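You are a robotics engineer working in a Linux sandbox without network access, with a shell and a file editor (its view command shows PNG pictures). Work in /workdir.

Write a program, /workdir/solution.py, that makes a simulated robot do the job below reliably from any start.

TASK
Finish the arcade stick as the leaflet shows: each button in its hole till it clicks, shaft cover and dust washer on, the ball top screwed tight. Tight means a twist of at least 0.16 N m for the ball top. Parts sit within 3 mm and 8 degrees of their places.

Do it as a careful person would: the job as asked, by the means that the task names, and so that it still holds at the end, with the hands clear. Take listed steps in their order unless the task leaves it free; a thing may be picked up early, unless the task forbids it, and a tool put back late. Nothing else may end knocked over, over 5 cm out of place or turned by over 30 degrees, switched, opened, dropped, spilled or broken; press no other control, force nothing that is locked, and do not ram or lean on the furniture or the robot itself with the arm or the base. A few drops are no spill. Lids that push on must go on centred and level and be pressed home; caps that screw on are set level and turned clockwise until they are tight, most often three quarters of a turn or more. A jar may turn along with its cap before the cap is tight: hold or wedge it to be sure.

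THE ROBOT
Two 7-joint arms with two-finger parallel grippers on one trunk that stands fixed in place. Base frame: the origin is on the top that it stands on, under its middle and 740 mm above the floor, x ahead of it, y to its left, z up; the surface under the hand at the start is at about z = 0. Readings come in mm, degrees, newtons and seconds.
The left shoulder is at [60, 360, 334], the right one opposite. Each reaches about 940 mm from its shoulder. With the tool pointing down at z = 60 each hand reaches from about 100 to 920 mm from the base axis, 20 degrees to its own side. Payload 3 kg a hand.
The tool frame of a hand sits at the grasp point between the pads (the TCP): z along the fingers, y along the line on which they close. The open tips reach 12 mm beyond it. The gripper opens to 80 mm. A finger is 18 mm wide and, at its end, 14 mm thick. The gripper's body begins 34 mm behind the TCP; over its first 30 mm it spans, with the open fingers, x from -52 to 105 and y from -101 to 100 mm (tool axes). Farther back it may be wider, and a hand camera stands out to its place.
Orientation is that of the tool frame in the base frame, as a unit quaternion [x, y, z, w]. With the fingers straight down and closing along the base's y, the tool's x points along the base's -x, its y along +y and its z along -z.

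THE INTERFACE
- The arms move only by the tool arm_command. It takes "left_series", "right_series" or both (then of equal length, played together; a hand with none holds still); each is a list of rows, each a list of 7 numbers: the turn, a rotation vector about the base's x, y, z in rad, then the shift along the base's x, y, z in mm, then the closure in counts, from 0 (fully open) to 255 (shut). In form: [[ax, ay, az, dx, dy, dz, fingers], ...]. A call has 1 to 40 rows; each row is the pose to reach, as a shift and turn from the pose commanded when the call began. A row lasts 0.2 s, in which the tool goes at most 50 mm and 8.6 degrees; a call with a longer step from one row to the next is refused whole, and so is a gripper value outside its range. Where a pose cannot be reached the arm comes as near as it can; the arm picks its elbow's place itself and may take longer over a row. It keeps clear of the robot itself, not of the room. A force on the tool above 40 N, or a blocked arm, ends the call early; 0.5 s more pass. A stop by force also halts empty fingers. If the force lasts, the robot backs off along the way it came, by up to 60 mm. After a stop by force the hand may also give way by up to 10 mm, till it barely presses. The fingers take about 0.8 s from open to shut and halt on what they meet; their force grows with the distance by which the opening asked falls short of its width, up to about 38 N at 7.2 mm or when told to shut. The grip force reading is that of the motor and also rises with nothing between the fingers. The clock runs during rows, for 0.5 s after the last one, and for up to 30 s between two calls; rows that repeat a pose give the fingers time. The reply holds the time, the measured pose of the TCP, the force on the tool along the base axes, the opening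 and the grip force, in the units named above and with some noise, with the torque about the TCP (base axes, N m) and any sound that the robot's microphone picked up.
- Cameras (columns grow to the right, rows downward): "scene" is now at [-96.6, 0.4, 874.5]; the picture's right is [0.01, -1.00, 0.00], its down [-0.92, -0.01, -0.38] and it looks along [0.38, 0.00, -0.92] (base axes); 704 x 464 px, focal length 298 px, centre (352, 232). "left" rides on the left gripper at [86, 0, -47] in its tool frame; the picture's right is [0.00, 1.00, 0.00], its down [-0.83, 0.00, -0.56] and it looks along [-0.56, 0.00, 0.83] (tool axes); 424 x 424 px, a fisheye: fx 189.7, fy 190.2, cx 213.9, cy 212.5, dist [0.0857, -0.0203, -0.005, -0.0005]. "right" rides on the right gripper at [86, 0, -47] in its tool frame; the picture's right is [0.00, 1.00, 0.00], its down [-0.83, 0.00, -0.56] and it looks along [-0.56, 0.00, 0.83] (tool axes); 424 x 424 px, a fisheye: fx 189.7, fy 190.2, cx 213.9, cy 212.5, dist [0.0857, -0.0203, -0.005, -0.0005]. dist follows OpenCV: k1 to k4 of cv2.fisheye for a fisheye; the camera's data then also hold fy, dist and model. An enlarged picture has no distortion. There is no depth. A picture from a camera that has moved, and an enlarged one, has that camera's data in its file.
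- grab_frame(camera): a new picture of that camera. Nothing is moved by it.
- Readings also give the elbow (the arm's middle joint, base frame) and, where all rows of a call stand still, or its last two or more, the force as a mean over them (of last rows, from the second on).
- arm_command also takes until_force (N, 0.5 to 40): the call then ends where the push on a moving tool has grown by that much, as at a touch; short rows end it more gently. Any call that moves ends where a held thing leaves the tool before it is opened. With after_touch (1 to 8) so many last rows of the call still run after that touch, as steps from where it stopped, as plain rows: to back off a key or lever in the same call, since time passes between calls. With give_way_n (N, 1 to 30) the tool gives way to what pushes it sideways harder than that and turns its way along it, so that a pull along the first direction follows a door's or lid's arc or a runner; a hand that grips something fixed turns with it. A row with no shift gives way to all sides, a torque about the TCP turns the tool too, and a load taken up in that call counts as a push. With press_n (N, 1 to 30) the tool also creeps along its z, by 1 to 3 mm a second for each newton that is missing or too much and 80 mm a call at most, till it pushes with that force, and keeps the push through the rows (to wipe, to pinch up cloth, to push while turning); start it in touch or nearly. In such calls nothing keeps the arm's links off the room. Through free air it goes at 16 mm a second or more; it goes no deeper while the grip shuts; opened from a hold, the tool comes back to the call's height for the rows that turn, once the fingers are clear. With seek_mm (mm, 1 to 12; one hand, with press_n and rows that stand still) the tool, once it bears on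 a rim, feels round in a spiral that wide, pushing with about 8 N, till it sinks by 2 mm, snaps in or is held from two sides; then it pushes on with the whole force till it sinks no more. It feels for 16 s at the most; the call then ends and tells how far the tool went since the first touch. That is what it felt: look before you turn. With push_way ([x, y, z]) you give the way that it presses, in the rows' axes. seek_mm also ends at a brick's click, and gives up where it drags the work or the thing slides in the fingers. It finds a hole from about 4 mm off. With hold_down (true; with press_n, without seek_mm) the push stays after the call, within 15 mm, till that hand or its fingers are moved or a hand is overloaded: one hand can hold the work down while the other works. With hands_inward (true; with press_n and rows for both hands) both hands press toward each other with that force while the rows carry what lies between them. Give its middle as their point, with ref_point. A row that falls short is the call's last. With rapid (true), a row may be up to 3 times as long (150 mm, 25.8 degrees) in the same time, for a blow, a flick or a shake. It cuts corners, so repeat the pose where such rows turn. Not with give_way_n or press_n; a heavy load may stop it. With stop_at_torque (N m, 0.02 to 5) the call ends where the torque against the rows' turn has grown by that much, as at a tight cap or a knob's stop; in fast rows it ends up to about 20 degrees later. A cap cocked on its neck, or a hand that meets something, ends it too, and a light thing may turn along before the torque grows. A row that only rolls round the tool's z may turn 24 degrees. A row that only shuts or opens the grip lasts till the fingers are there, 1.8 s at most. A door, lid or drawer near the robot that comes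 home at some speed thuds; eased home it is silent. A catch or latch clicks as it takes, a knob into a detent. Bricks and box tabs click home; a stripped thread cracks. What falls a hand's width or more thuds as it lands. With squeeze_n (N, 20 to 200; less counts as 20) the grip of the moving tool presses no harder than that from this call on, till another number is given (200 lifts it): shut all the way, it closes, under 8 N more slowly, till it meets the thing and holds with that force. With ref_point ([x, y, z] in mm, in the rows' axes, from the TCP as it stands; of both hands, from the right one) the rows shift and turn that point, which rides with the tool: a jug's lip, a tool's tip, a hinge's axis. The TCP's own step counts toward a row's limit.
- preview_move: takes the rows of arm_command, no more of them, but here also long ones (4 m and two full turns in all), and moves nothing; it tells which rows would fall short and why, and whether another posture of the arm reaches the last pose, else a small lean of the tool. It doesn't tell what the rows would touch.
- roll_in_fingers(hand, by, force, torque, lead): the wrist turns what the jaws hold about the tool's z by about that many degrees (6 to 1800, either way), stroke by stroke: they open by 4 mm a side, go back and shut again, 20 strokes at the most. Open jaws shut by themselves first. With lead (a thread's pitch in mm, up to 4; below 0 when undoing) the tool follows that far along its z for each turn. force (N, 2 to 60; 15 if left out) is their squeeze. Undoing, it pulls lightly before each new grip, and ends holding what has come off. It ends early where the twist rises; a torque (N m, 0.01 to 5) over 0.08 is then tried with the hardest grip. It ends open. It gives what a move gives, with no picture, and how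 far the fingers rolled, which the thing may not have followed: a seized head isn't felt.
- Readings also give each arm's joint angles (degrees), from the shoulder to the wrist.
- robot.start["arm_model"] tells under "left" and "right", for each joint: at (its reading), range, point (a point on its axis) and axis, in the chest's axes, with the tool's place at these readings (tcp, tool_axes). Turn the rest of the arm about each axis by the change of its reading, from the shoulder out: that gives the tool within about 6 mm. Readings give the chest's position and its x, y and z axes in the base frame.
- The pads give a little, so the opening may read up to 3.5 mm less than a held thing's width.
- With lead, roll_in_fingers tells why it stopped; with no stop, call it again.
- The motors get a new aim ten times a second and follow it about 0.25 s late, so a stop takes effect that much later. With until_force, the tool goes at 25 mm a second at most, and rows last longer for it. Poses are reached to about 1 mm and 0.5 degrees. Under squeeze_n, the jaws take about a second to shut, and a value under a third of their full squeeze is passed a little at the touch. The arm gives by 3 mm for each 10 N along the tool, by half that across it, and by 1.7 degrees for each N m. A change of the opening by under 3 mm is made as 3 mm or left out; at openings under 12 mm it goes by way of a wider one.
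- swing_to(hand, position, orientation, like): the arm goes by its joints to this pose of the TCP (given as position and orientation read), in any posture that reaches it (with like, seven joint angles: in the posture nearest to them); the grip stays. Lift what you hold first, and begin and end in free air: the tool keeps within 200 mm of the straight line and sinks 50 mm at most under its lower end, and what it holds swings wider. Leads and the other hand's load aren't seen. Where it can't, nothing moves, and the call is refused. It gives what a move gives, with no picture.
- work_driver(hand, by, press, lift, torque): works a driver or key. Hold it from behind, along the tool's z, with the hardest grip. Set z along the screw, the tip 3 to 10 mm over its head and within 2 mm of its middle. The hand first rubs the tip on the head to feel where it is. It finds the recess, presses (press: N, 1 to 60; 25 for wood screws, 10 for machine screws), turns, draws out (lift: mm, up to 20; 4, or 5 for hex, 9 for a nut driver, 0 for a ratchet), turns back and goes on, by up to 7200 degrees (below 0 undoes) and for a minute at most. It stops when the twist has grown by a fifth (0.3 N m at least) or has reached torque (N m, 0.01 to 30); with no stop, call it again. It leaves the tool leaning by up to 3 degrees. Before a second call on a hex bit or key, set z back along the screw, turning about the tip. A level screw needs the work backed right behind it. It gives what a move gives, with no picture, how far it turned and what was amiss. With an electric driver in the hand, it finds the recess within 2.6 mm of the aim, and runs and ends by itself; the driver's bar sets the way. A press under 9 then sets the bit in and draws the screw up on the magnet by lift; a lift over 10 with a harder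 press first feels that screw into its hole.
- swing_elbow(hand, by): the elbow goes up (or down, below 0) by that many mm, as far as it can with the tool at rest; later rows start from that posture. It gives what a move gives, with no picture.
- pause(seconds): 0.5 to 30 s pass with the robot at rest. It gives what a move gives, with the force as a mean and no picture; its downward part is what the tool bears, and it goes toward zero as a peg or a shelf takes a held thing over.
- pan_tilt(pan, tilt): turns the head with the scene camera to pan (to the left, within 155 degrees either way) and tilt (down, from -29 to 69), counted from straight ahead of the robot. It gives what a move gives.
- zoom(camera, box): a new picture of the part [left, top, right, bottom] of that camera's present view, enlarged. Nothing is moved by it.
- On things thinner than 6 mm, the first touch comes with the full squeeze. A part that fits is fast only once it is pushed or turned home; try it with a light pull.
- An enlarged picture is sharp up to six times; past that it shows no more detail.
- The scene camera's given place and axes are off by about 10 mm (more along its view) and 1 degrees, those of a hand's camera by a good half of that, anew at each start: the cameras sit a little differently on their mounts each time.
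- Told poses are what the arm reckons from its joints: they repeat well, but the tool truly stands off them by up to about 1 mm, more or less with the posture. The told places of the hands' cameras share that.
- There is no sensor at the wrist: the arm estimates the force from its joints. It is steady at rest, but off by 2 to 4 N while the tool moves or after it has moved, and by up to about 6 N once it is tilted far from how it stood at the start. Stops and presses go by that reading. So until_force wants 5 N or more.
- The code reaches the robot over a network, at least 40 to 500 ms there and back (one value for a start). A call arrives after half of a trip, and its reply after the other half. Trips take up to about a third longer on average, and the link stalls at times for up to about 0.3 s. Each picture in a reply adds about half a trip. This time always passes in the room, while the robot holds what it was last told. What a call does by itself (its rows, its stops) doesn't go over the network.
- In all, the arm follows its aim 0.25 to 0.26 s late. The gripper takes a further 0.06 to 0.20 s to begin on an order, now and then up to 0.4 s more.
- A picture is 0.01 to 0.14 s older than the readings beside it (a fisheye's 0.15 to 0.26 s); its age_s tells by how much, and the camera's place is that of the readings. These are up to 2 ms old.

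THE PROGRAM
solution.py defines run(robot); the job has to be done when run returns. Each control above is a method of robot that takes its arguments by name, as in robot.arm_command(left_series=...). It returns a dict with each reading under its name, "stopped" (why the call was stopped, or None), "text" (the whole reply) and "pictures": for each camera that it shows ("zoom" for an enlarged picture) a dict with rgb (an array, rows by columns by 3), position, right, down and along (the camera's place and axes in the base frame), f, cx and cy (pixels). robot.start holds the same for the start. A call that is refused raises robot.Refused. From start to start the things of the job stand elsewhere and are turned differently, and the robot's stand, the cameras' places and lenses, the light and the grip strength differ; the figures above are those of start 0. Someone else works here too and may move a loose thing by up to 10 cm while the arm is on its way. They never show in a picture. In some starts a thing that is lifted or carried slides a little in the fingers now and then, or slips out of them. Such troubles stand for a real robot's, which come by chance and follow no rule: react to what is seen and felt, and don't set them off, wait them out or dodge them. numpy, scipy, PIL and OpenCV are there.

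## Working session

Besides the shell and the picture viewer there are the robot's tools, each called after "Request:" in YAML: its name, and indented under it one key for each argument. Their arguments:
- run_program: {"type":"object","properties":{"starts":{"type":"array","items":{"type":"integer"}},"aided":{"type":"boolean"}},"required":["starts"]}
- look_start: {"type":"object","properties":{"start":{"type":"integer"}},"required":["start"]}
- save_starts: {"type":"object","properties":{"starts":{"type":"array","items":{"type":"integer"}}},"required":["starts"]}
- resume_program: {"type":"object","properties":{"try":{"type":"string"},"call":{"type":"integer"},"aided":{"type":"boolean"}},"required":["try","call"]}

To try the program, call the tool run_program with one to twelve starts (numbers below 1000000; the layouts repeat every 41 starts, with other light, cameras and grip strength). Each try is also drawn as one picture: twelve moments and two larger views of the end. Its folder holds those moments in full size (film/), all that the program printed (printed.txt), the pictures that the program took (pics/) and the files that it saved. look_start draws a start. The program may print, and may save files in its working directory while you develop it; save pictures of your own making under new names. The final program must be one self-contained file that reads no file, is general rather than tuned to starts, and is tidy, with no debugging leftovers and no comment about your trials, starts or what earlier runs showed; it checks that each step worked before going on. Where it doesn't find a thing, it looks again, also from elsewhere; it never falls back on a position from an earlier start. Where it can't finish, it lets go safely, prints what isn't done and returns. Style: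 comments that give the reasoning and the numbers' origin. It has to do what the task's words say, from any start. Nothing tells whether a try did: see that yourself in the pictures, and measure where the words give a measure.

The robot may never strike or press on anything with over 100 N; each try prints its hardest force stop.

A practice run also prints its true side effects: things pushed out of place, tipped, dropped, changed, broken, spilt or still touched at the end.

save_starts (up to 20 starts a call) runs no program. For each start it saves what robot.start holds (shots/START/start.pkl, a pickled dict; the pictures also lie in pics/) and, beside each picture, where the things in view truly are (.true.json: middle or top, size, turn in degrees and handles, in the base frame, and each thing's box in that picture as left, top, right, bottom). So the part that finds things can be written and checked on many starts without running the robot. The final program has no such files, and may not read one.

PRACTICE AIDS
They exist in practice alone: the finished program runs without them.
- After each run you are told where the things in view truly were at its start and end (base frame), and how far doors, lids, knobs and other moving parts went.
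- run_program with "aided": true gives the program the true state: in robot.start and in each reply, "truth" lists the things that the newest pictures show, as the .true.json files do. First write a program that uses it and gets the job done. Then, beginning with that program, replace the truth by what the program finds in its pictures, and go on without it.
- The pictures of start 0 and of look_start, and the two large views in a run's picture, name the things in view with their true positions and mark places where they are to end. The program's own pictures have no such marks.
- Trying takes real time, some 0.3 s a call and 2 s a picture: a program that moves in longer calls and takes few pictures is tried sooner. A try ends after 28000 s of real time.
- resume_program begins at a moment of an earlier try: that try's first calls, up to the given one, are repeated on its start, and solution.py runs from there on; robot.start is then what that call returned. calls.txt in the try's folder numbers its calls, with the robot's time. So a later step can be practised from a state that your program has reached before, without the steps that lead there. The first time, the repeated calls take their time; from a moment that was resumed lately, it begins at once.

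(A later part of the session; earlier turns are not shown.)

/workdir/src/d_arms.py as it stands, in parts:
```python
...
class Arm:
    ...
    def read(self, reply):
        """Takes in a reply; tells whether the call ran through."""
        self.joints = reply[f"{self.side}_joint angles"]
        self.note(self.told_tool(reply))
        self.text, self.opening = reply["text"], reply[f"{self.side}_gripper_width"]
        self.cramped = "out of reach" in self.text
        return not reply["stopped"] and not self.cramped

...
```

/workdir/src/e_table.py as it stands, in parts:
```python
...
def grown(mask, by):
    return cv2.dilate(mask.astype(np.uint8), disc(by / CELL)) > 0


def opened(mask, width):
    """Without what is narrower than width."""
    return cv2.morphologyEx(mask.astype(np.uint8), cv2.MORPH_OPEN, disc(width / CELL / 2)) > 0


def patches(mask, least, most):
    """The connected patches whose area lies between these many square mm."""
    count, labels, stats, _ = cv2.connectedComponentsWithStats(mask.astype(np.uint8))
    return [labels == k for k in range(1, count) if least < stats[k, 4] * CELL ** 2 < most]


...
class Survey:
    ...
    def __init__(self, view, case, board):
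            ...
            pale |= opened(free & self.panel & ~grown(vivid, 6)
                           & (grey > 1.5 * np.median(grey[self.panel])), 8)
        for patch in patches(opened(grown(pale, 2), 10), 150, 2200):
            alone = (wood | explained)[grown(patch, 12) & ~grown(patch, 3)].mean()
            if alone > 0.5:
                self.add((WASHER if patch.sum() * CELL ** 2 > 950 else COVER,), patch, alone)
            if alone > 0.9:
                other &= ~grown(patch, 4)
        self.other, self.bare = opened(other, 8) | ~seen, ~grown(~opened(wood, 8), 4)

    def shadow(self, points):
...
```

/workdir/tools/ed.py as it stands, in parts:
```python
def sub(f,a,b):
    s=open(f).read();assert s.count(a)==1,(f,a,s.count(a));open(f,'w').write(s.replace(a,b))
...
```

```bash
cd /workdir; cat src/g_*.py | head -420
```

```text
# ------------------------------------------------------------------------------------- the job

TRUST = 0.45  # the least support of a fit that is acted on; a wrong one gets about 0.3
ATTEMPTS = 16  # for one step; each regrasp and each slip uses one up


class Job:
    def __init__(self, robot):
        self.robot, self.scene = robot, Camera(robot, "scene")
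        self.arms = [Arm(robot, side) for side in ("left", "right")]
        self.done, self.case, self.board, self.table = [], None, None, None
        self.spots = []
        self.tried = []  # places at which the present step's part was looked for in vain
        self.choice, self.regrets = [], []  # the last option taken, and those that ended badly
        self.onward = None  # the prospects of that part at its seat
        self.at_seat = False  # whether that part has been let go at its seat
        self.ball_axis = UP  # as the ball was last set down

    # Moving about

    def room(self):
        spots = [spot for spot in self.spots if spot.alone > 0.6]
        return Room(self.case, self.board, spots, self.table.guess_heights())

    def other(self, arm):
        return self.arms[arm is self.arms[0]]

    def choose(self, room, options, *over):
        """The least costly option that an arm can reach, and the way to a pose so far over it.
        An arm whose choice ended in a setback costs more, the more so for a like choice."""
        failed = []
        for bad in self.regrets:
            options = [o._replace(cost=o.cost + 5 * (o.arm is bad.arm) + 15 * o.is_like(bad))
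                       for o in options]
        for option in by_cost(room, options):
            _, arm, pose, _ = option
            if not any(option.is_like(f) and crowding(f.pose) < crowding(pose) + 1 for f in failed):
                self.park([self.other(arm)])  # only one arm is over the table at a time
                path = route(room, arm, pose.raised(*over), pose)
                if path:
                    self.choice = [option]
                    return option, path
                failed.append(option)
            if len(failed) > 40:
                break
        raise Setback("no free way is in reach")

    def park(self, arms):
        for arm in arms:
            if arm.pose.at[2] < arm.home.at[2] - 10 or self.table is None:
                high = at_height(arm.pose.at, arm.home.at[2])
                path = (route(self.room(), arm, arm.home) if self.table else
                        [arm.pose.placed(high), arm.pose.placed([LANE_X, *high[1:]]), arm.home])
                expect(path, f"the {arm.side} arm has no free way back")
                arm.travel(*path)
            arm.swing(arm.home)
            if arm.pose.steps_to(arm.home, 10, 5) > 1:
                arm.travel(arm.home)

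    # Looking

    def survey(self):
        self.park(self.arms)
        view = self.scene.zoom(FIELD)
        if self.case is None or support([view], self.case) < 0.6:
            case = find_case(view, self.done)
            expect(case, "the case is not to be seen")
            self.case = case
        self.table = Survey(view, self.case, self.board)
        self.spots = self.table.spots
        for spot in self.spots:
            if WASHER in spot.kinds and spot.alone > 0.8 and spot.levels[0] == Board.SEAT:
                self.board = find_board(view, spot.at) or self.board

    def calibrate_hand(self, arm):
        """Views of the case from all round, near and far, tell how the camera sits on the hand."""
        self.survey()
        room, views, sides = self.room(), [], []
        arm.camera.error = np.zeros(6)
        for side, height in ((-25, 250), (-90, 150), (25, 135), (90, 190), (-55, 190), (55, 150)):
            pose = Pose(at_height(self.case.at, height), arm.easy_yaw(self.case.at) + side)
            # So far back the camera faces the middle of the panel.
            pose = pose.placed(pose.world([0.67 * (height + 47 - PANEL) - 86, 0, 0]))
            path = route(room, arm, pose) or route(room, arm, pose.placed([330, 0, height]))
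            if path:
                arm.travel(*path)
                views.append(arm.look(self.case.world(grid((-105, 115), (-80, 80), [0.]))))
                sides.append(side)
                if len(views) > 3 and np.ptp(sides) > 140:
                    break
        error, case = calibrate(views, *rough_calibration(views, self.case), (8, 1), 10)
        expect(all(support([corrected(view, error)], case) > 0.6 for view in views),
               "the views of the case disagree")
        arm.camera.error, self.case = error, case

    def calibrate_scene(self):
        """The case, as the hands measured it, tells how the scene camera stands."""
        self.park(self.arms)
        self.scene.error = np.zeros(6)
        view = self.scene.zoom(FIELD)
        seen = find_case(view, self.done)
        expect(seen and distance(seen.at, self.case.at) < 60, "the case was moved")
        error = np.r_[(self.case.at - seen.at) @ view.axes, 0, 0, 0]
        self.scene.error, _ = calibrate([view], self.case, error, (12, 1.2), 0.01)

    def outlooks(self):
        """The spots that the scene camera shows, near and far; then those that the hand cameras
        show, stretch by stretch, looking back at what the scene camera cannot see."""
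        yield self.spots
        for field in OUTFIELDS:
            table = Survey(self.scene.zoom(field), self.case, self.board)
            self.table.other &= table.other
            yield table.spots
        room = self.room()
        for y, x in product((0, 280, -280, -560, 560), (490, 330)):
            at = np.array([x, y, 300.])
            options = [Option(0.1 * abs(yaw - 180) + arm.strain(pose), arm, pose, 80)
                       for arm, yaw in product(self.arms, range(90, 271, 45))
                       for pose in [Pose(at, arm.unwound(at, yaw))]]
            with suppress(Setback):
                (_, arm, _, _), path = self.choose(room, options, 0)
                arm.closure = 0
                arm.travel(*path)
                view = arm.look(at_height(arm.pose.world([-110, 0, 0]), 0) + 210 * circle(8))
                yield Survey(view, self.case, self.board).spots

    def locate(self, kind):
        """The spot that looks most like this kind. One on the panel is in the way and so goes
        first; each try at a spot in vain cuts its worth."""
        found = []
        for spots in self.outlooks():
            for spot in [spot for spot in spots if kind in spot.kinds]:
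                misses = sum(distance(spot.at, place) < 15 for place in self.tried)
                urgency = 5 if PANEL in spot.levels else 1
                found.append((spot.likeness(kind) * urgency * 0.35 ** misses, spot))
            if any(worth > 0.3 for worth, _ in found):
                break
        expect(any(worth > 0.01 for worth, _ in found), f"no {kind.name} is to be seen")
        return max(found, key=lambda pair: pair[0])[1]

    def examine(self, arm, spot, guess):
        """The part at this spot, as the hand camera sees it from over the grasp."""
        view = arm.look(around(guess.at, 42))
        view.screens += [self.case, self.board] if self.board else [self.case]
        fits = [recognise(view, spot.guesses(kind), reach)
                for kind, reach in product(spot.kinds, (7, 16))]
        # From straight above, ball and red button look alike; then the scene camera's word holds.
        part, trust = max(fits, key=lambda fit: fit[1] + 0.1 * (fit[0].kind is guess.kind))
        # Bits of the furniture pass for white parts more easily than for coloured ones.
        if trust < TRUST + 0.1 * (part.colour == "white") or part.kind is not guess.kind:
            self.tried.append(spot.at)
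            raise Setback(f"no {guess.kind.name} is at {spot.at[:2].round()}")
        if part.kind is BALL:
            return find_socket(view, part) or guess.placed(part.at)
        return part

    def inspect_ball(self, arm):
        """A ball may lie on any side, so the other hand looks where its hole is."""
        looker, room = self.other(arm), self.room()
        # The hands face each other over the middle of the table, clear of all that stands on it.
        for hand in (arm, looker):
            pose = Pose([360, 90 * hand.sign, 220], -90 * hand.sign)
            path = route(room, hand, pose)
            expect(path, "the ball cannot be shown to the other hand")
            hand.travel(*path)
            hand.raise_elbow()  # a low elbow would leave the wrist no room to bend
            hand.travel(Pose(pose.at, pose.yaw, -60))
        for eye, pitch in ((looker, -60), (arm, -60), (looker, -5)):
            arm.travel(Pose(arm.pose.at, arm.pose.yaw, pitch))
            held = arm.held.carried_by(arm.tool)
            view = eye.look(around(held.at, 26))
            view.screens += arm.screens()
            ball = fit([view], Part(BALL, held.at, view.at - held.at), 3, 0.01, (6, 4, 2, 1, 1))
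            ball = find_socket(view, ball)
            if ball:
                arm.held = Part(BALL, arm.held.at, ball.axis @ arm.tool.axes)
                return
        arm.held = Part(BALL, arm.held.at, (0, 1, -0.5))  # only a pad can hide it from all three

    def measure_held(self, arm):
        """The jaws centre the part, but along their pads it may have slid and turned."""
        view, frame = arm.look(around(arm.tool.world(arm.held.at), 36)), arm.tool.axes
        guess = arm.held.carried_by(arm.tool)
        if guess.colour == "white":
            guess.colour = "any"  # what lies behind it may now be lighter as well as darker
        turning = 0.01 if guess.kind is BALL else (1.5, 6, 1.5)
        fits = [fit([view], guess.placed(guess.at, turn(frame[:, 1], swivel) @ guess.axes),
                    (5, 1, 5), turning, (6, 4, 2.5, 1.5, 1, 1), frame=frame)
                for swivel in ((0,) if guess.kind is BALL else (0, -18, 18, -36, 36))]
        part = max(fits, key=lambda part: support([view], part) + 0.1 * (part is fits[0]))
        expect(support([view], part) > 0.3, "the part is not seen in the fingers")
        arm.held = part.seen_from(arm.tool)
        return part

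    def measure_case(self, arm, step, screens):
        """The step's seat alone shows too few edges, so the nearest button holes are in view too."""
        view = arm.look(np.vstack([around(self.case.mouth(step), 45),
                                   self.case.world((10, -7, 0) + 35 * circle(8))]))
        case = fit([view], self.case, (3, 3, 0.01), (0.01, 0.01, 0.5), (5, 3, 2, 1, 1), screens)
        expect(support([view], case, screens) > TRUST, "the case is not where it was")
        self.case = case

    def measure_seated(self, arm, step):
        """How far the step's part stands over its seat; infinite if it is not there."""
        seated = self.case.seated(step)
        self.measure_case(arm, step, [seated])
        seated, screens = self.case.seated(step), [self.case]
        view = arm.look(around(seated.at, 40))
        play = 1.2 if step.kind is WASHER else 0.4  # its own on the cover, and that of the cover
        part = max((fit([view], seated, (play, play, 8), 1, reaches, screens)
                    for reaches in ((2, 1, 1), (6, 4, 2, 1, 1))),
                   key=lambda part: support([view], part, screens))
        return part.at[2] - seated.at[2] if support([view], part, screens) > TRUST else np.inf

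    # Handling

    def way_in(self, step):
        """Where the step's part has its foot when the hand has all but lowered it."""
        entry = ENTRIES[step.kind]
        return self.case.mouth(step) + (entry.height - entry.depth + 1.5) * UP

    def fetch(self, step):
        """Finds a part for this step, grips and lifts it; gives the arm that holds it."""
        kind, spot = step.kind, self.locate(step.kind)
        self.spots = [other for other in self.spots if distance(other.at, spot.at) > 12]
        self.table.other &= ~grown(spot.patch, 2)
        room, arm = self.room(), None
        self.onward = prospects(room, self.arms, kind, self.way_in(step))
        part = Part(kind, spot.at, self.ball_axis if kind is BALL else UP).resting(spot.levels[0])
        # Each look may call for another grasp, but the hand grows ever less willing to move on.
        for inertia in (1, 5, 25, 125, 625):
            option, path = self.choose(room, grasps(room, self.arms, part, self.onward, inertia),
                                       *HOVER)
            option.arm.closure = closure_for(option.opening)
            if option.arm is arm and arm.pose.steps_to(path[-1], 15, 16) < 1:
                break
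            arm = option.arm
            arm.follow(path)
            part = self.examine(arm, spot, part)
        else:
            raise Setback(f"the views of the {kind.name} disagree")
        arm.travel(path[-1], option.pose.raised(HOVER[0]), pace=15)
        arm.go(option.pose, pace=3, until_force=8)
        expect(distance(arm.pose.at, option.pose.at) < 2.5, "the fingers met something")
        if grasp_pose(part, option.pose.yaw, option.pose.pitch)[1] > 2:
            arm.go(option.pose.raised(-4.5), pace=0.5, until_force=5)  # the tips feel for the floor
        # The thin cover and washer get the lightest grip there is.
        arm.set_jaws(0, squeeze_n=20 if kind.shape.bore else 200)
        expect(arm.opening > 5, f"the {kind.name} is not between the fingers")
        held = part.seen_from(arm.tool)
        arm.held = held.placed(held.at * [1, 0, 1])
        arm.travel(arm.pose.raised(HOVER[0]), arm.pose.raised(*HOVER), pace=20)
        return arm

    def let_go(self, arm, rise):
        arm.held = None
        arm.set_jaws(arm.opening + 10)
        arm.travel(arm.pose.raised(rise), pace=15)

    def set_down(self, arm):
        """Stands the held part on a free spot, as upright as the hand can get it."""
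        room = self.room()
        best = np.clip(righting_pitch(arm.held), *PITCHES)
        pitches = [*(best - np.sign(best) * np.arange(0, min(abs(best), 13), 3)), 0]
        options = [o._replace(cost=o.cost + next_grasp(room, self.arms, part, self.onward))
                   for place in room.clearings(arm.pose.at)
                   for o in placings(arm, arm.held, place, pitches)
                   for part in [arm.held.carried_by(o.pose)]]
        option, path = self.choose(room, options, 30)
        arm.follow(path)
        arm.go(option.pose.raised(8), pace=10, until_force=8)
        arm.go(option.pose.raised(-1), pace=1.5, until_force=6)
        if arm.held.kind is BALL:
            ball = arm.held.carried_by(arm.tool)
            self.ball_axis = ball.axis if ball.tilt > SPHERE.topple else UP
        self.let_go(arm, 60)

    def put_on(self, arm, step):
        """Lowers the held part into its hole or over the shaft."""
        def pitch():
            most = {BALL: 0, WASHER: 8}.get(step.kind, 90)
            return np.clip(righting_pitch(arm.held), planned - most, planned + most)

        def entered():
            return rim.at[2] - arm.pose.at[2] > entry.least

        entry, planned = ENTRIES[step.kind], 0 if step.kind is BALL else righting_pitch(arm.held)
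        options = placings(arm, arm.held, self.way_in(step), [planned])
        arm.follow(self.choose(self.room(), options, entry.depth + 20)[1])
        for _ in range(3):
            self.measure_case(arm, step, [self.measure_held(arm)])
            # A washer that has tipped between the pads is tipped back by the cover's rim.
            expect(goes_on(arm.held, leeway=8) or step.kind is WASHER,
                   "the part has turned in the fingers")
            rim = holding(arm.held, self.case.mouth(step) + entry.height * UP, arm.pose.yaw, pitch())
            arm.travel(rim.raised(4), pace=10)
            # It takes the harder push for a chamfer to draw part and hand to the middle.
            for force in (8, entry.push):
                if not entered():
                    arm.go(rim.raised(-entry.depth), pace=1.2, until_force=force)
            if not entered():
                arm.stay(3, press_n=8, seek_mm=3, push_way=[0, 0, -1])
                arm.go(arm.pose.raised(max(0., rim.at[2] - entry.depth - arm.pose.at[2])), pace=4)
            expect(arm.opening > 5, "the part slipped from the fingers")
            if entered():
                self.at_seat = True
                return
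            arm.travel(rim.raised(22), pace=10)
        raise Setback(f"the {step.kind.name} does not go on")

    def press_home(self, arm, step):
        """Shut fingers press the button till it clicks; its tabs hold it only 1 mm too high, too
        little to see. They give at about 17 N, and the arm yields 3 mm for each 10 N."""
        # A leaning hand keeps its lean, and presses with the lower edge of its finger tips.
        home = Pose(np.zeros(3), arm.pose.yaw, arm.pose.pitch)
        home = home.placed(self.case.seated(step).at + step.kind.shape.top * UP
                           - home.axes @ [-np.clip(home.pitch, -8, 8), 0, TIPS])
        arm.set_jaws(0, squeeze_n=20)
        arm.go(home.raised(4), pace=3, until_force=8)
        straight = arm.pose.at[2] < home.at[2] + 7  # a cocked button is not to be forced
        for under in (6, 9) if straight else ():
            arm.go(home.raised(-under), pace=1., until_force=35)
            if "snap" in arm.text or "click" in arm.text:
                break
        arm.go(home.raised(8), pace=10)  # the force falling off may itself stop this move
        arm.travel(home.raised(32), pace=15)
        expect(straight, f"the {step.kind.name} is cocked in its hole")

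    def screw_tight(self, arm, step):
        """The ball runs down about 6 turns. The hand creeps up its round top meanwhile, so it is
        set back to the ball's middle after every 4 strokes."""
        grip = self.case.seated(step).at + 6 * UP
        for _ in range(12):
            if arm.held is None:
                arm.closure = closure_for(46)
                arm.travel(Pose(grip, arm.pose.yaw), pace=8)
            arm.held = None
            # Half as much again as the 0.16 N m asked for covers the error of the reading.
            arm.read(self.robot.roll_in_fingers(hand=arm.side, by=600, torque=0.24, lead=1))
            arm.closure = closure_for(arm.opening)
            tight = "rose to the torque" in arm.text
            if tight:
                break
        arm.travel(Pose(grip + 45 * UP, arm.pose.yaw), pace=15)
        expect(tight, "the ball top does not get tight")

    def return_to_seat(self, step):
        """Looks from several sides for a part that was let go at its seat. Gives the arm that
        then stands over it, or None if the part is gone."""
        over, room = self.case.seated(step).at + 60 * UP, self.room()
        for side in (0, -70, 70):
            options = [Option(abs(swerve) + arm.strain(pose) + arm.effort(pose), arm, pose, 50)
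                       for arm, swerve in product(self.arms, (0, -30, 30))
                       for pose in [Pose(over, arm.easy_yaw(over) + side + swerve)]]
            (_, arm, _, _), path = self.choose(room, options, 0)
            arm.closure = closure_for(50)
            arm.follow(path)
            if self.measure_seated(arm, step) < np.inf:
                return arm
        self.at_seat = False
        return None

    def attempt(self, step):
        """Tells whether the step is done; if not, its part was stood up for a better grasp."""
        self.survey()
        arm = self.at_seat and self.return_to_seat(step)
        if not arm:
            arm = self.fetch(step)
            if step.kind is BALL and goes_on(arm.held, leeway=8):
                self.inspect_ball(arm)
            if (not goes_on(arm.held, leeway=8)
                    or self.onward(arm, righting_pitch(arm.held)) >= ENTRIES[step.kind].regrasp):
                self.set_down(arm)
                return False
            self.put_on(arm, step)
            if step.kind is not BALL:
                self.let_go(arm, 25 if step in BUTTON_STEPS else 50)
        if step in BUTTON_STEPS:
            self.press_home(arm, step)
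        elif step.kind is BALL:
            self.screw_tight(arm, step)
        # The camera tells heights to about 1 mm.
        expect(self.measure_seated(arm, step) < 2.5, f"the {step.kind.name} is not in its seat")
        return True

    def recover(self):
        """Puts down what is still held and lifts the hands clear."""
        for arm in self.arms:
            if arm.cramped and self.table:
                loosen(self.room(), arm)
            arm.stay()
            if arm.held and arm.opening > 5:
                self.set_down(arm)
            elif arm.closure == 255 and arm.opening > 5:
                self.let_go(arm, 60)
            arm.held = None

    def persist(self, action, *arguments):
        """Tries an action until it works; False from it means that it is to be gone on with."""
        upset = False
        for _ in range(ATTEMPTS):
            try:
                if upset:
                    self.recover()
                upset = False
                if action(*arguments) is not False:
                    return True
            except (Setback, self.robot.Refused) as trouble:
                print(f"Setback: {trouble}")
                upset, self.regrets, self.choice = True, self.regrets + self.choice, []
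        return False

    def run(self):
        if (all(self.persist(self.calibrate_hand, arm) for arm in self.arms)
                and self.persist(self.calibrate_scene)):
            for step in STEPS:
                self.at_seat, self.tried, self.regrets = False, [], []
                if not self.persist(self.attempt, step):
```

```bash
cd /workdir; cat src/g_*.py | tail -n +421; cat dev/hook.py dev/trace.py dev/x4.py dev/x6.py dev/build.sh tools/ed.py tools/f.sh tools/show.sh
```

```text
                    self.persist(self.recover)
                    break
                self.done.append(step)
        self.persist(self.park, self.arms)
        missing = [step.kind.name for step in STEPS if step not in self.done]
        print("Not done: " + ", ".join(missing) if missing else "The arcade stick is finished.")


def run(robot):
    Job(robot).run()


# ---- development only
import builtins as _b, pickle as _pk, time as _t, traceback as _tb
np.set_printoptions(precision=2,suppress=True,linewidth=200)
_log=open('log.txt','w')
def log(*a): _b.print(*a,file=_log,flush=True)
def _extra(r): return ' | '.join(l for l in r['text'].split('\n') if not l.startswith(('left_','right_','time_s','chest','head','stops so','left joints allow','right joints allow')))
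class Proxy:
    def __init__(s,robot):
        s._r=robot;s.start=robot.start;s.Refused=robot.Refused;s._f=open('calls.pkl','wb');s.n=0;s.truth=robot.start.get('truth');s._dump('start',{},robot.start)
    def _dump(s,name,kw,r): _pk.dump((name,kw,dict(r)),s._f);s._f.flush()
    def __getattr__(s,name):
        def call(**kw):
            s.n+=1
            try: r=getattr(s._r,name)(**kw)
            except s.Refused as e:
                log(f'  [{s.n}] REFUSED',name,e);s._dump(name,kw,{'refused':str(e)});raise
            s._dump(name,kw,r)
            if r.get('truth'): s.truth=r['truth']
            side='left' if 'left_series' in kw or kw.get('hand')=='left' else 'right'
            o={k:v for k,v in kw.items() if 'series' not in k and k!='box'}
            if 'time_s' in r: log(f"  [{s.n}] {r['time_s']}s {name[:3]} {side[0]} {len(kw.get(side+'_series',[]))} {o or ''} at",r[side+'_position'],'f',r[side+'_force'],'tz',r[side+'_ft_torque'][2],'w',r[side+'_gripper_width'],_extra(r)[:260])
            elif name=='preview_move': log(f'  [{s.n}] preview',side[0],_extra(r)[:150])
            else: log(f'  [{s.n}]',name,o)
            return r
        return call
# traces of the job's steps against the truth (development only)
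_P=[None];_n=[0]
def _truth(kind,at):
    T=[o for o in (_P[0].truth or []) if kind.name in o['name']]
    if not T: return ''
    o=min(T,key=lambda o:distance(o['centre'],at));return f"off {at-np.array(o['centre'])} true tilt {o['tilt']}"
def _snap(view,bodies,tag,screens=()):
    im=np.clip(view.rgb*1.15,0,255).astype(np.uint8);im=cv2.resize(im,None,fx=1.5,fy=1.5,interpolation=cv2.INTER_CUBIC)
    for b in bodies:
        pts,n,off,sure=trace(view,b,1.5,screens)
        for p,s in zip(view.pixels(pts)*1.5,sure): cv2.circle(im,(int(p[0]),int(p[1])),1,(0,255,255) if s>.5 else (255,0,255),-1)
    cv2.putText(im,f'{_P[0].n} {tag}',(3,16),0,.55,(255,255,0));cv2.imwrite(f'v{_P[0].n:03d}.jpg',im[...,::-1])
_views=open('views.pkl','wb');_last=[None]
def _wrap(cls,name,after=None,before=None):
    f=getattr(cls,name) if cls else globals()[name]
    def g(*a,**k):
        if before: before(*a,**k)
        t=_t.process_time();r=f(*a,**k)
        if after: after(r,*a,**k)
        return r
    setattr(cls,name,g) if cls else globals().__setitem__(name,g)
def _b2(b): return (type(b).__name__,b.at,b.axes,getattr(b,'half',None),getattr(getattr(b,'kind',None),'name',None))
def _look(v,arm,*a):
    _last[0]=v;_pk.dump(dict(n=_P[0].n,side=arm.side,rgb=v.rgb.astype(np.uint8),at=v.at,axes=v.axes,f=v.f,c=v.centre,tool=_b2(arm.tool),opening=arm.opening,
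        arms=[(_b2(x.tool),x.opening,x.held and _b2(x.held)) for x in _J[0].arms],case=_b2(_J[0].case),done=len(_J[0].done),truth=_P[0].truth),_views);_views.flush()
_wrap(Arm,'look',_look)
_rec=[]
_wrap(None,'recognise',lambda r,v,g,reach:_rec.append((r,reach)) if reach>5 else None)
_wrap(Job,'choose',lambda r,s,room,o,*ab:log('CHOOSE',r[0].arm.side,r[0].pose.at,'yaw',round(r[0].pose.yaw),'pitch',round(r[0].pose.pitch,1),'cost',round(r[0].cost,1),'best',round(min(x.cost for x in o),1),'crowd',round(crowding(r[0].pose),1),'way',[int(p.at[2]) for p in r[1]]))
_ex=Job.examine
def _examine(s,arm,spot,g):
    _rec.clear();kind=g.kind
    try: return _ex(s,arm,spot,g)
    finally:
        if _rec:
            (p,t),lv=max(_rec,key=lambda r:r[0][1]);_snap(_last[0],[p],f'{p.kind.name} {t:.2f}')
            log('EXAMINE',kind.name,'spot',_truth(kind,spot.at),'| found',p.kind.name,p.at,'tilt',round(p.tilt,1),_truth(p.kind,p.at),[(r[0].kind.name[:3],lv,round(float(r[1]),2)) for r,lv in _rec])
Job.examine=_examine
def _held(p,s,arm):
    v=_last[0]
    log('HELD',arm.held.at,'axis',arm.held.axis,'support',round(support([v],p),2),_truth(p.kind,p.at));_snap(v,[p,s.case],'held')
_wrap(Job,'measure_held',_held)
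_mc=Job.measure_case
def _mcase(s,arm,st,sc):
    o=s.case
    try: _mc(s,arm,st,sc)
    finally: v=_last[0];_snap(v,[s.case],'case',sc);log('CASE',s.case.at,round(heading(s.case.axes[:,0]),2),'moved',s.case.at-o.at,'support',round(support([v],s.case,sc),2))
Job.measure_case=_mcase
_wrap(Job,'measure_seated',lambda r,s,arm,st:(log('SEATED',st.kind.name,round(r,2),_truth(st.kind,s.case.seated(st).at)),_snap(_last[0],[s.case.seated(st)],f'seated {r:.1f}',[s.case.block()])))
_wrap(None,'calibrate',lambda r,vs,*a:log('CALIB',r[0][:3],np.degrees(r[0][3:]),r[1].at,round(heading(r[1].axes[:,0]),2),[round(float(support([corrected(v,r[0])],r[1])),2) for v in vs],[(o['centre'],o['yaw']) for o in _P[0].truth or [] if 'case' in o['name']]))
_wrap(Job,'attempt',before=lambda s,st:log('=== STEP',STEPS.index(st),st.kind.name))
_wrap(Job,'survey',lambda r,s:log('SURVEY',' '.join(f"{p.kinds[0].name[:3]}({p.at[0]:.0f},{p.at[1]:.0f})" for p in s.spots if p.alone>.7),'board',s.board and s.board.at))
_wrap(None,'find_socket',lambda r,v,b:(log('SOCKET',r and (r.axis,round(r.tilt,1)),_truth(BALL,b.at)),_snap(v,[r or b],'socket')))
_wrap(Job,'inspect_ball',lambda r,s,arm:log('INSPECTED',arm.held.axis,round(held_tilt(arm.held,0),1)))
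_wrap(None,'loosen',lambda r,room,a:log('LOOSENED',a.side,a.pose.at,a.joints))
_wrap(None,'prospects',lambda r,room,arms,k,f:log('PROSPECTS',f[:2],*[np.round([r(a,p) for p in (-12,-6,0,6,12)]) for a in arms]))
_wrap(Job,'locate',lambda r,s,k:log('LOCATE',r.at,round(r.likeness(k),2),'alone',round(r.alone,2),r.levels))
def print(*a): _b.print(f'[{_P[0].n}]',*a);log('!!!',*a)
_J=[None]
def run(robot):
    _P[0]=robot=Proxy(robot);_J[0]=job=Job(robot)
    try: main(job)
    except Exception: log(_tb.format_exc());raise
    finally: log('CPU',_t.process_time())
def main(job): job.run()
# deliberate drops: each step's first carry(ies) end with the part let fall somewhere
import random as _rnd
_drops={}
_po=Job.put_on
def _tstate(kind): return [(o['centre'],o['tilt']) for o in _P[0].truth if kind.name in o['name']]
def _put_on(s,arm,step):
    k=STEPS.index(step);n=_drops[k]=_drops.get(k,0)+1
    R=_rnd.Random(int(s.case.at[0]/7)*131+int(s.case.at[1]/7)*17+k*5+n+int(_P[0].start['left_position'][0]))
    if n>(2 if step.kind in(WASHER,COVER) else 1): return _po(s,arm,step)
    mode=R.choice(['panel','panel','hole','tip','table']) if k<6 else R.choice(['tip','table']) if k in(6,9) else ['table','panel'][n-1]
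    room=s.room()
    if mode in('panel','hole'):
        if mode=='panel': at=s.case.world([R.uniform(-110,110),R.uniform(-65,65),0]);h=R.uniform(25,55)
        else: at=s.case.mouth(R.choice(STEPS[k:6]))+[R.uniform(-4,4),R.uniform(-4,4),0];h=14
        opts=placings(arm,arm.held,at+h*UP,[R.uniform(-10,10)])
    else:
        at=next(room.clearings(np.array([R.uniform(200,450),R.uniform(-300,100),0])));h=R.uniform(60,105)
        opts=placings(arm,arm.held,at+h*UP,[R.uniform(35,58) if mode=='tip' else R.uniform(-10,10)])
    o,path=s.choose(room,opts,5);arm.travel(*path,o.pose)
    arm.held=None;arm.closure=0;arm.go(o.pose.moved(np.array([R.uniform(-12,12),R.uniform(-12,12),10,0,0,0])*(mode!='hole')),pace=10);arm.go(arm.pose.raised(30))
    arm.look(around(at,90));log('DROPPED',mode,at,round(h),_tstate(step.kind))
    raise Setback('dev drop')
Job.put_on=_put_on
# only the shaft steps; the buttons stay on the table
import os
def main(job):
    for a in job.arms: job.persist(job.calibrate_hand,a)
    job.persist(job.calibrate_scene)
    for step in STEPS[7:]:
        job.at_seat,job.tried,job.regrets=False,[],[]
        if not job.persist(job.attempt,step): job.persist(job.recover);break
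        job.done.append(step)
    job.persist(job.park,job.arms);print('done',len(job.done),'The arcade stick is finished.' if len(job.done)==3 else '')
#!/bin/bash
# usage: build.sh [extra files...]  -> solution.py = src + extras
cd /workdir; cat src/*.py "$@" > solution.py; python3 -m py_compile solution.py && wc -l solution.py
def sub(f,a,b):
    s=open(f).read();assert s.count(a)==1,(f,a,s.count(a));open(f,'w').write(s.replace(a,b))
def meth(f,name,new):
    s=open(f).read();assert s.count(f"    def {name}(")==1;a=s.index(f"    def {name}(");b=a
    while True:
        b=s.index("\n\n",b+1)
        if s[b+2:b+10] in ("    def ","    # Ha","    # Lo","    # Mo","    @pro","    @sta") or s[b+2]=="\n": break
    open(f,'w').write(s[:a]+new.strip('\n')+s[b:])
def func(f,name,new):
    s=open(f).read();a=s.index(f"\ndef {name}(")+1;b=s.find("\n\n\n",a)
    open(f,'w').write(s[:a]+new.strip('\n')+(s[b:] if b>0 else "\n"))
A,B,C,D,E,F,G=[f'/workdir/src/{n}.py' for n in 'a_geometry b_things c_vision d_arms e_table f_planning g_job'.split()]
f () 
{ 
    awk -v a=$2 -v b=$3 '/^  \[[0-9]+\]/{n=substr($1,2)+0} n>=a&&n<=b' runs/$1/log.txt | grep -v "preview\|zoom" | sed 's/the force on the tool changed by as much.*/FORCE/' | cut -c1-${4:-210}
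}
#!/bin/bash
# the job-level lines of a run's log
grep -v "^  \[" /workdir/runs/$1/log.txt | cut -c1-${2:-230}
```

```bash
cd /workdir; cat dev/t26.py dev/lib.py; ls runs | tail -12; ls shots | head -50; cat dev/t25.py
```

```text
exec(open('/workdir/dev/lib.py').read())
import re,time
class FR:
    def __init__(s,st): s.start=st
def load(run,k,done):
    C=calls(run);L=open(f'/workdir/runs/{run}/log.txt').read()
    m=[l for l in L.split('\n') if l.startswith('CALIB')][-1];g=re.findall(r'\[([^\[\]]*)\] ?(-?[\d.]+)?',m)
    err=np.r_[np.array(g[0][0].split(),float),np.radians(np.array(g[1][0].split(),float))];case=Case(np.array(g[2][0].split(),float),float(g[2][1]),done)
    z=[c[2] for i,c in enumerate(C) if c[0]=='zoom' and c[1]['camera']=='scene' and i<=k][-1]
    v=corrected(mkview(z['pictures']['zoom']),err);s=Survey(v,case,None)
    board=next((b for sp in s.spots if WASHER in sp.kinds and sp.alone>.8 for b in [find_board(v,sp.at)] if b),None)
    arms=[Arm(FR(C[0][2]),x) for x in('left','right')]
    for a in arms: a.pose=a.home
    return s,case,board,arms
if __name__=='__main__':
    s,case,board,arms=load('026_start17',325,STEPS[:7])
    sp=min(s.spots,key=lambda p:distance(p.at,[361,271,6]));s.other&=~grown(sp.patch,2)
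    t=time.time();g=s.guess_heights();print(time.time()-t)
    room=Room(case,board,[p for p in s.spots if p.alone>.6 and p is not sp],g)
    part=Part(COVER,[361.3,270.8,6.5],turn(UP,109)[:,0])
    on=lambda a,p:0
    seen=[]
    for o in by_cost(room,grasps(room,arms,part,on,1)):
        k=(o.arm.side,round(wrap(o.pose.yaw)),o.pose.pitch)
        if k in seen: continue
        seen.append(k);f,b=(o.pose.world(p) for p in outline(round(o.opening)))
        print(k,o.pose.at,round(o.cost),room.dips(f-UP),room.dips(b-3*UP))
        if len(seen)>14: break
    im=cv2.applyColorMap(np.clip(np.maximum(g,room.layers[...,0])*2,0,255).astype(np.uint8),cv2.COLORMAP_TURBO)[...,::-1]
    rgb=np.clip(s.view.sample(MAP),0,255).astype(np.uint8)
    tile([cv2.resize(x[100:400,380:720][::-1,::-1],None,fx=2.5,fy=2.5,interpolation=0) for x in(im,rgb)],2)
import glob,pickle,sys,numpy as np,cv2
from PIL import Image
np.set_printoptions(precision=2,suppress=True,linewidth=200)
exec(''.join(open(f).read() for f in sorted(glob.glob('/workdir/src/*.py'))))
def mkview(p,corr=None,screens=()):
    axes=np.column_stack([p['right'],p['down'],p['along']]);u,_,vt=np.linalg.svd(axes);axes=u@vt
    return View(cv2.GaussianBlur(p['rgb'].astype(np.float32),(0,0),0.7),p['position'],axes,p['f'],(p['cx'],p['cy']),screens)
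def overlay(view,bodies,scale=1,reach=1.5,screens=(),text='',gain=1.0,crop=None):
    im=cv2.resize(np.clip(view.rgb*gain,0,255).astype(np.uint8),None,fx=scale,fy=scale,interpolation=cv2.INTER_CUBIC)
    allp=[]
    for b in bodies:
        pts,n,off,sure=trace(view,b,reach,screens)
        for p,q,s in zip(view.pixels(pts)*scale,view.pixels(pts+n*off[:,None])*scale,sure):
            cv2.circle(im,(int(p[0]),int(p[1])),1,(0,255,255) if s>.5 else (255,0,255),-1)
            if s>.5: cv2.line(im,(int(p[0]),int(p[1])),(int(q[0]),int(q[1])),(255,255,255),1)
        allp.append(view.pixels(pts)*scale)
    if crop:
        a=np.vstack(allp+[view.pixels(bodies[0].at)[None]*scale]);c=(a.min(0)+a.max(0))/2;h=max(40,(a.max(0)-a.min(0)).max()*.65)
        im=cv2.resize(cv2.getRectSubPix(im,(int(2*h),int(2*h)),(float(c[0]),float(c[1]))),(crop,crop),interpolation=cv2.INTER_AREA)
    for k,t in enumerate(text.split('\n')): cv2.putText(im,t,(3,12+13*k),0,.4,(255,255,0))
    return im
def tile(ims,cols,out='/workdir/pics/a.png'):
    H=max(i.shape[0] for i in ims);W=max(i.shape[1] for i in ims)
    m=np.zeros((H*((len(ims)+cols-1)//cols),W*cols,3),np.uint8)
    for k,i in enumerate(ims): m[H*(k//cols):H*(k//cols)+i.shape[0],W*(k%cols):W*(k%cols)+i.shape[1]]=i
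    Image.fromarray(m).save(out)
def calls(run):
    f=open(f'/workdir/runs/{run}/calls.pkl','rb');out=[]
    while True:
        try: out.append(pickle.load(f))
        except EOFError: return out
KINDS={k.name:k for k in(RED,YELLOW,BLUE,GREEN,ORANGE,COVER,WASHER,BALL)}
def views(run):
    f=open(f'/workdir/runs/{run}/views.pkl','rb');out={}
    while True:
        try: d=pickle.load(f)
        except EOFError: return out
        tool=Body(*d['tool'][1:3]);d['tool']=tool
        d['case']=Case(d['case'][1],heading(d['case'][2][:,0]),STEPS[:d['done']])
        d['view']=View(d['rgb'].astype(np.float32),d['at'],d['axes'],d['f'],d['c'],[b.carried_by(tool) for b in finger_boxes(d['opening'])+HAND_BOXES[:1]]);out[d['n']]=d
024_start4
024_start5
024_start7
024_start9
025_start9
026_start17
026_start4
026_start7
026_start9
027_start17
027_start19
027_start4
0
1
10
11
12
13
14
15
16
17
18
19
2
3
4
5
6
7
8
9
# likeness of white spots in the scene views of the saved runs, against the truth
exec(open('/workdir/dev/lib.py').read())
import re,os
for run in sorted(os.listdir('/workdir/runs')):
    if run[:3] not in sys.argv[1:]: continue
    C=calls(run);L=open(f'/workdir/runs/{run}/log.txt').read()
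    m=[l for l in L.split('\n') if l.startswith('CALIB')][-1];g=re.findall(r'\[([^\[\]]*)\] ?(-?[\d.]+)?',m)
    err=np.r_[np.array(g[0][0].split(),float),np.radians(np.array(g[1][0].split(),float))];case=Case(np.array(g[2][0].split(),float),float(g[2][1]),[])
    z=[c[2] for c in C if c[0]=='zoom' and c[1]['camera']=='scene'][3]
    v=corrected(mkview(z['pictures']['zoom']),err);T=[o for c in C[:200] for o in (c[2].get('truth') or []) if o['name'] in('shaft cover','dust washer')]
    s=Survey(v,case,None);out=[]
    for sp in s.spots:
        k=sp.kinds[0]
        if k.colour=='white':
            real=any(o['name']==k.name and distance(o['centre'][:2],sp.at[:2])<15 for o in T)
            l=sp.likeness(k)
            if real or l>.15: out.append(f"{'*' if real else ''}{k.name[:3]}({sp.at[0]:.0f},{sp.at[1]:.0f}) {l:.2f}/{sp.alone:.2f}")
    print(run,*out)
```

View /workdir/pics/a.png

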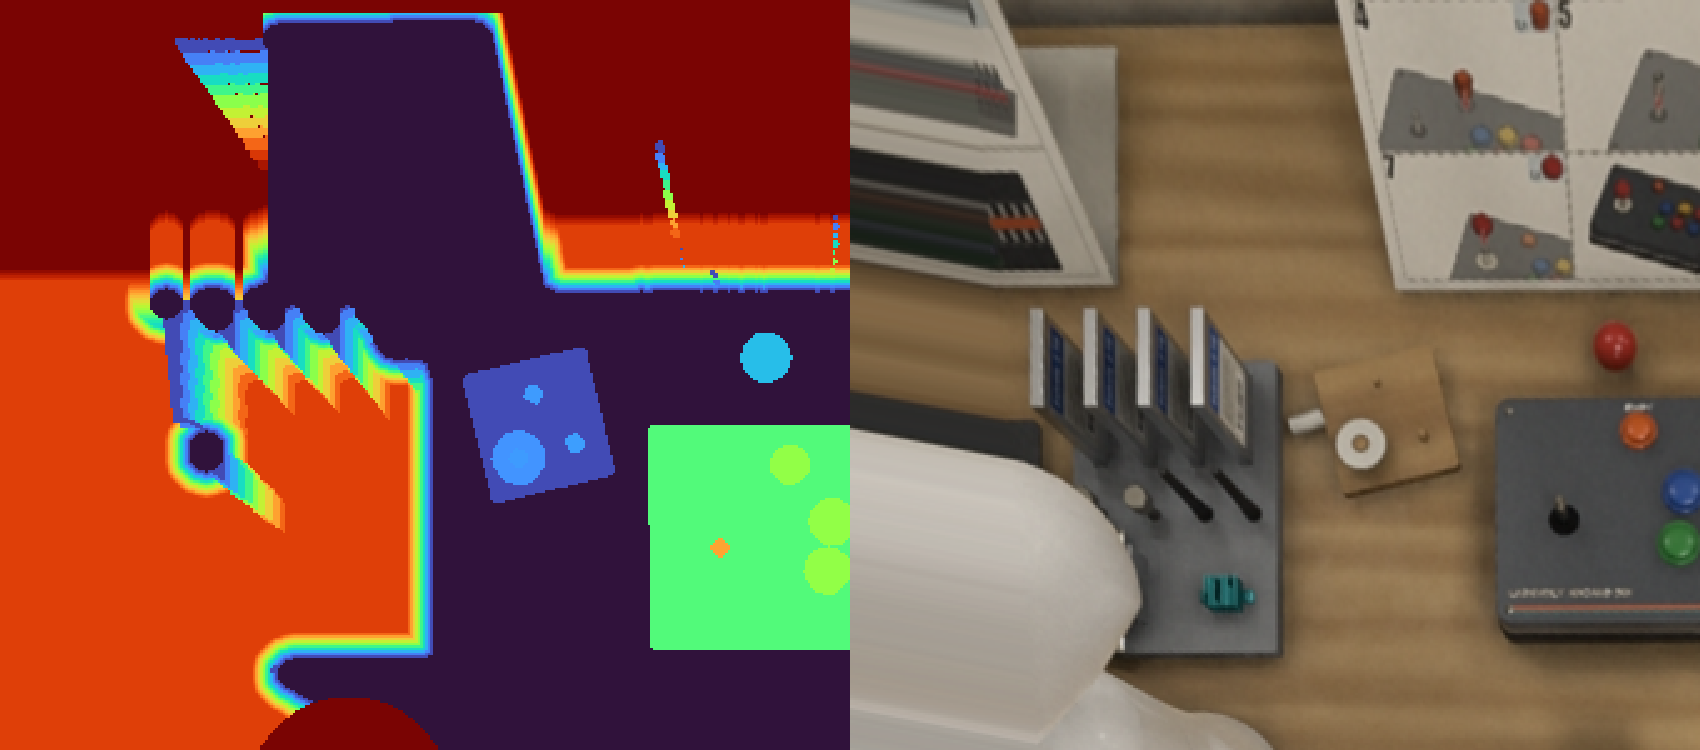

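```bash
cd /workdir; cat > /tmp/e.py <<'EOF'
exec(open('/workdir/tools/ed.py').read())
sub(E,"""        self.other, self.bare = opened(other, 8) | ~seen, ~grown(~opened(wood, 8), 4)
""","""        # Small wood-coloured patches are mostly print, or the table's light on something white.
        bare = np.any([np.zeros_like(wood), *patches(opened(wood, 8), 8000, np.inf)], 0)
        self.other, self.bare = opened(other, 8) | ~seen, ~grown(~bare, 4)
""")
EOF
python3 /tmp/e.py; python3 dev/t26.py
```

```text
0.2541677951812744
('right', 109, -21.0) [361.15 271.25  15.93] 413 [ 0.    9.5  10.06  0.   73.05] [ 0.    0.    0.    0.   35.07]
('right', 109, -24.0) [359.68 275.5   16.12] 430 [ 0.    0.36  9.5  12.18 92.18] [ 0.    0.    0.    2.79 33.64]
('left', 109, -21.0) [361.15 271.25  15.93] 446 [ 0.    9.5  10.06  0.   73.05] [ 0.    0.    0.    0.   35.07]
('left', -71, 27.0) [359.74 275.33  16.28] 451 [ 0.    1.01  9.5  11.33 91.33] [ 0.    0.    0.   20.16 20.16]
('left', -71, 30.0) [359.8  275.15  16.39] 452 [ 0.   5.2  9.5 10.5 90.5] [ 0.   0.   0.  17.9 17.9]
('left', 109, -24.0) [359.68 275.5   16.12] 460 [ 0.    0.36  9.5  12.18 92.18] [ 0.    0.    0.    2.79 33.64]
('left', -71, 24.0) [359.68 275.5   16.12] 462 [ 0.    0.36  9.5  12.18 92.18] [ 0.    0.    0.   22.66 35.15]
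('left', -71, 21.0) [361.15 271.25  15.93] 466 [ 0.    9.5  10.06  0.   73.05] [ 0.    0.    0.   25.39 25.39]
('right', 109, -18.0) [361.13 271.31  15.69] 469 [ 0.    9.5  13.23  0.   73.94] [ 0.    0.    0.   16.54 38.86]
('left', -71, 18.0) [361.13 271.31  15.69] 470 [ 0.    9.5  13.23  0.   73.94] [ 0.    0.    0.   28.36 28.36]
('right', -71, 27.0) [359.74 275.33  16.28] 491 [ 0.    1.01  9.5  11.33 91.33] [ 0.    0.    0.   20.16 20.16]
('right', -71, 30.0) [359.8  275.15  16.39] 495 [ 0.   5.2  9.5 10.5 90.5] [ 0.   0.   0.  17.9 17.9]
('right', -71, 24.0) [359.68 275.5   16.12] 500 [ 0.    0.36  9.5  12.18 92.18] [ 0.    0.    0.   22.66 35.15]
('right', -71, 21.0) [361.15 271.25  15.93] 502 [ 0.    9.5  10.06  0.   73.05] [ 0.    0.    0.   25.39 25.39]
('right', -71, 18.0) [361.13 271.31  15.69] 504 [ 0.    9.5  13.23  0.   73.94] [ 0.    0.    0.   28.36 28.36]
```

View /workdir/pics/a.png

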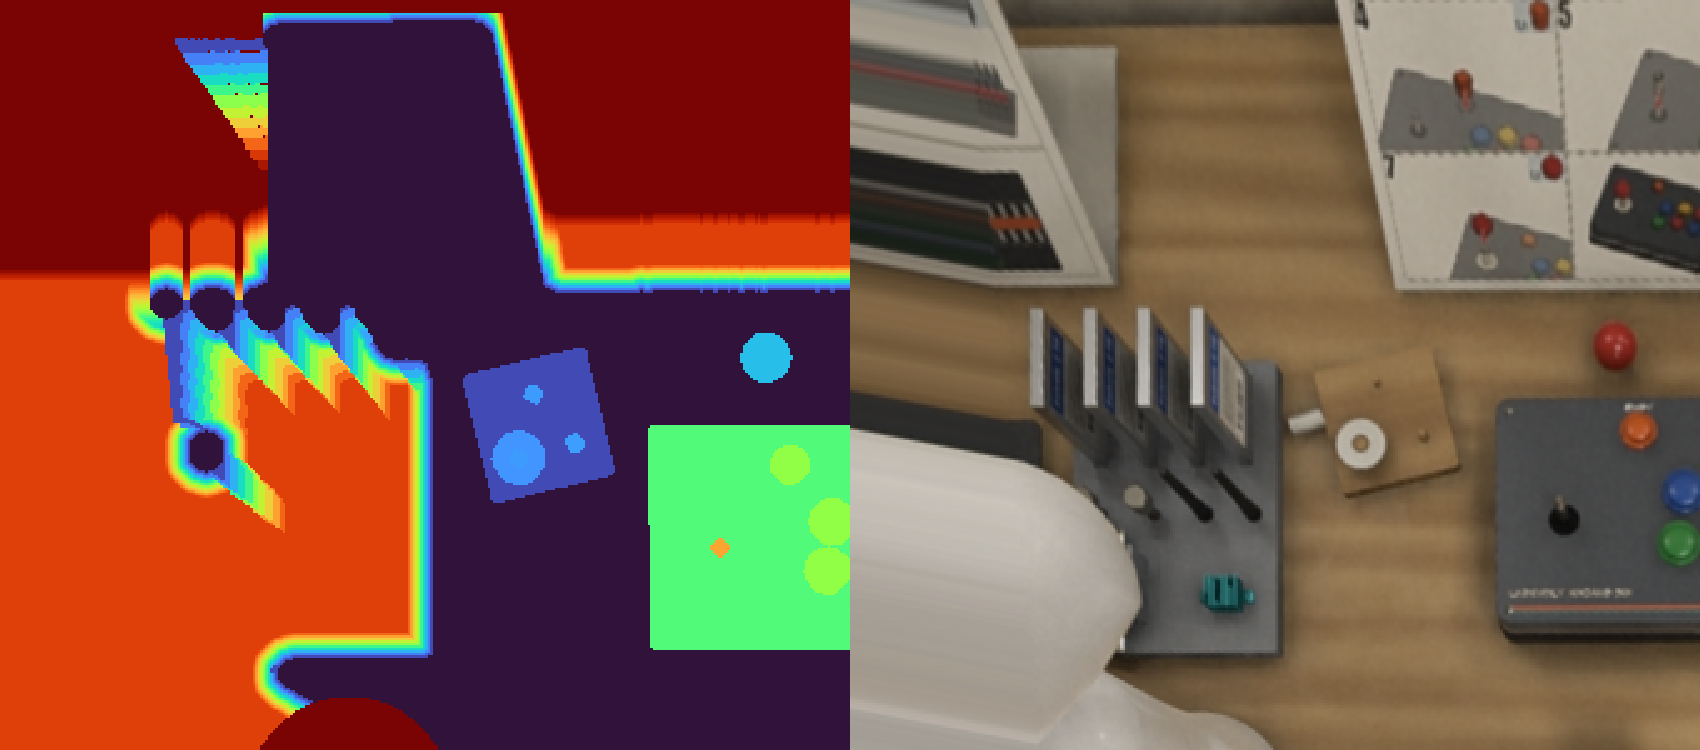

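```bash
cd /workdir; sed -i 's/patches(opened(wood, 8), 8000, np.inf)/patches(opened(wood, 16), 8000, np.inf)/' src/e_table.py; python3 dev/t26.py | head -5; dev/build.sh dev/hook.py dev/trace.py dev/x6.py
```

```text
0.25240445137023926
('right', 109, -21.0) [361.15 271.25  15.93] 413 [ 0.    9.5  10.06  0.   73.05] [ 0.    0.    0.    0.   35.07]
('right', 109, -24.0) [359.68 275.5   16.12] 430 [ 0.    0.36  9.5  12.18 92.18] [ 0.    0.    0.    2.79 33.64]
('left', 109, -21.0) [361.15 271.25  15.93] 446 [ 0.    9.5  10.06  0.   73.05] [ 0.    0.    0.    0.   35.07]
('left', -71, 27.0) [359.74 275.33  16.28] 451 [ 0.    1.01  9.5  11.33 91.33] [ 0.    0.    0.   20.16 20.16]
1861 solution.py
```

Request:
run_program:
  starts: [17]
  aided: true

```text
start 17: the program ran to its end; ended at 899 s after 384 calls; force stops 0; side effects: none; picture: runs/028_start17/film.png
truly, at the start (base frame, mm): arcade stick case middle [270.0, -15.0, 45.0], turned -90.0 degrees; shaft cover middle [361.0, 271.0, 6.0], turned 19.0 degrees; dust washer middle [335.0, 224.0, 23.0], turned -77.0 degrees; large blue button middle [83.0, -165.0, 14.0], turned -116.0 degrees; large yellow button middle [242.0, 215.0, 14.0], turned -164.0 degrees; large red button middle [304.0, -315.0, 14.0], turned -24.0 degrees; large green button middle [414.0, -153.0, 14.0], turned 92.0 degrees; large red button middle [391.0, -213.0, 14.0], turned -100.0 degrees; large blue button middle [376.0, -358.0, 14.0], turned 57.0 degrees; small orange button middle [150.0, -209.0, 14.0], turned 161.0 degrees; ball top middle [414.0, 26.0, 16.0], turned -50.0 degrees; arcade stick leaflet middle [562.0, -10.0, 133.0], turned -90.0 degrees; hard drive middle [358.0, 317.0, 54.0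], turned -90.0 degrees; hard drive middle [358.0, 355.0, 54.0], turned -90.0 degrees; hard drive middle [358.0, 393.0, 54.0], turned -90.0 degrees; peg board middle [361.0, 208.0, 13.0], turned -77.0 degrees
truly, at the end (base frame, mm): arcade stick case middle [269.0, -15.0, 45.0], turned -90.0 degrees; shaft cover middle [261.0, 63.0, 66.0], turned 97.0 degrees; dust washer middle [261.0, 63.0, 53.0], turned -77.0 degrees; large blue button middle [83.0, -165.0, 14.0], turned -116.0 degrees; large yellow button middle [242.0, 215.0, 14.0], turned -164.0 degrees; large red button middle [304.0, -315.0, 14.0], turned -24.0 degrees; large green button middle [414.0, -153.0, 14.0], turned 92.0 degrees; large red button middle [391.0, -213.0, 14.0], turned -100.0 degrees; large blue button middle [376.0, -358.0, 14.0], turned 57.0 degrees; small orange button middle [150.0, -209.0, 14.0], turned 161.0 degrees; ball top middle [261.0, 63.0, 97.0], turned 52.0 degrees; server frame middle [270.0, 635.0, 25.0], turned -90.0 degrees; game server leaflet middle [569.0, 635.0, 133.0], turned -90.0 degrees; drive spacer middle [415.0, 635.0, 10.0], turned -90.0 degrees; hard drive middle [358.0, 431.0, 54.0], turned -90.0 degrees; thumb nut middle [284.0, 431.0, 26.0], turned -90.0 degrees
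[72] Setback: the fingers met something
[92] Setback: the fingers met something
[112] Setback: the fingers met something
[132] Setback: the fingers met something
[152] Setback: the fingers met something
[384] done 3 The arcade stick is finished.
```

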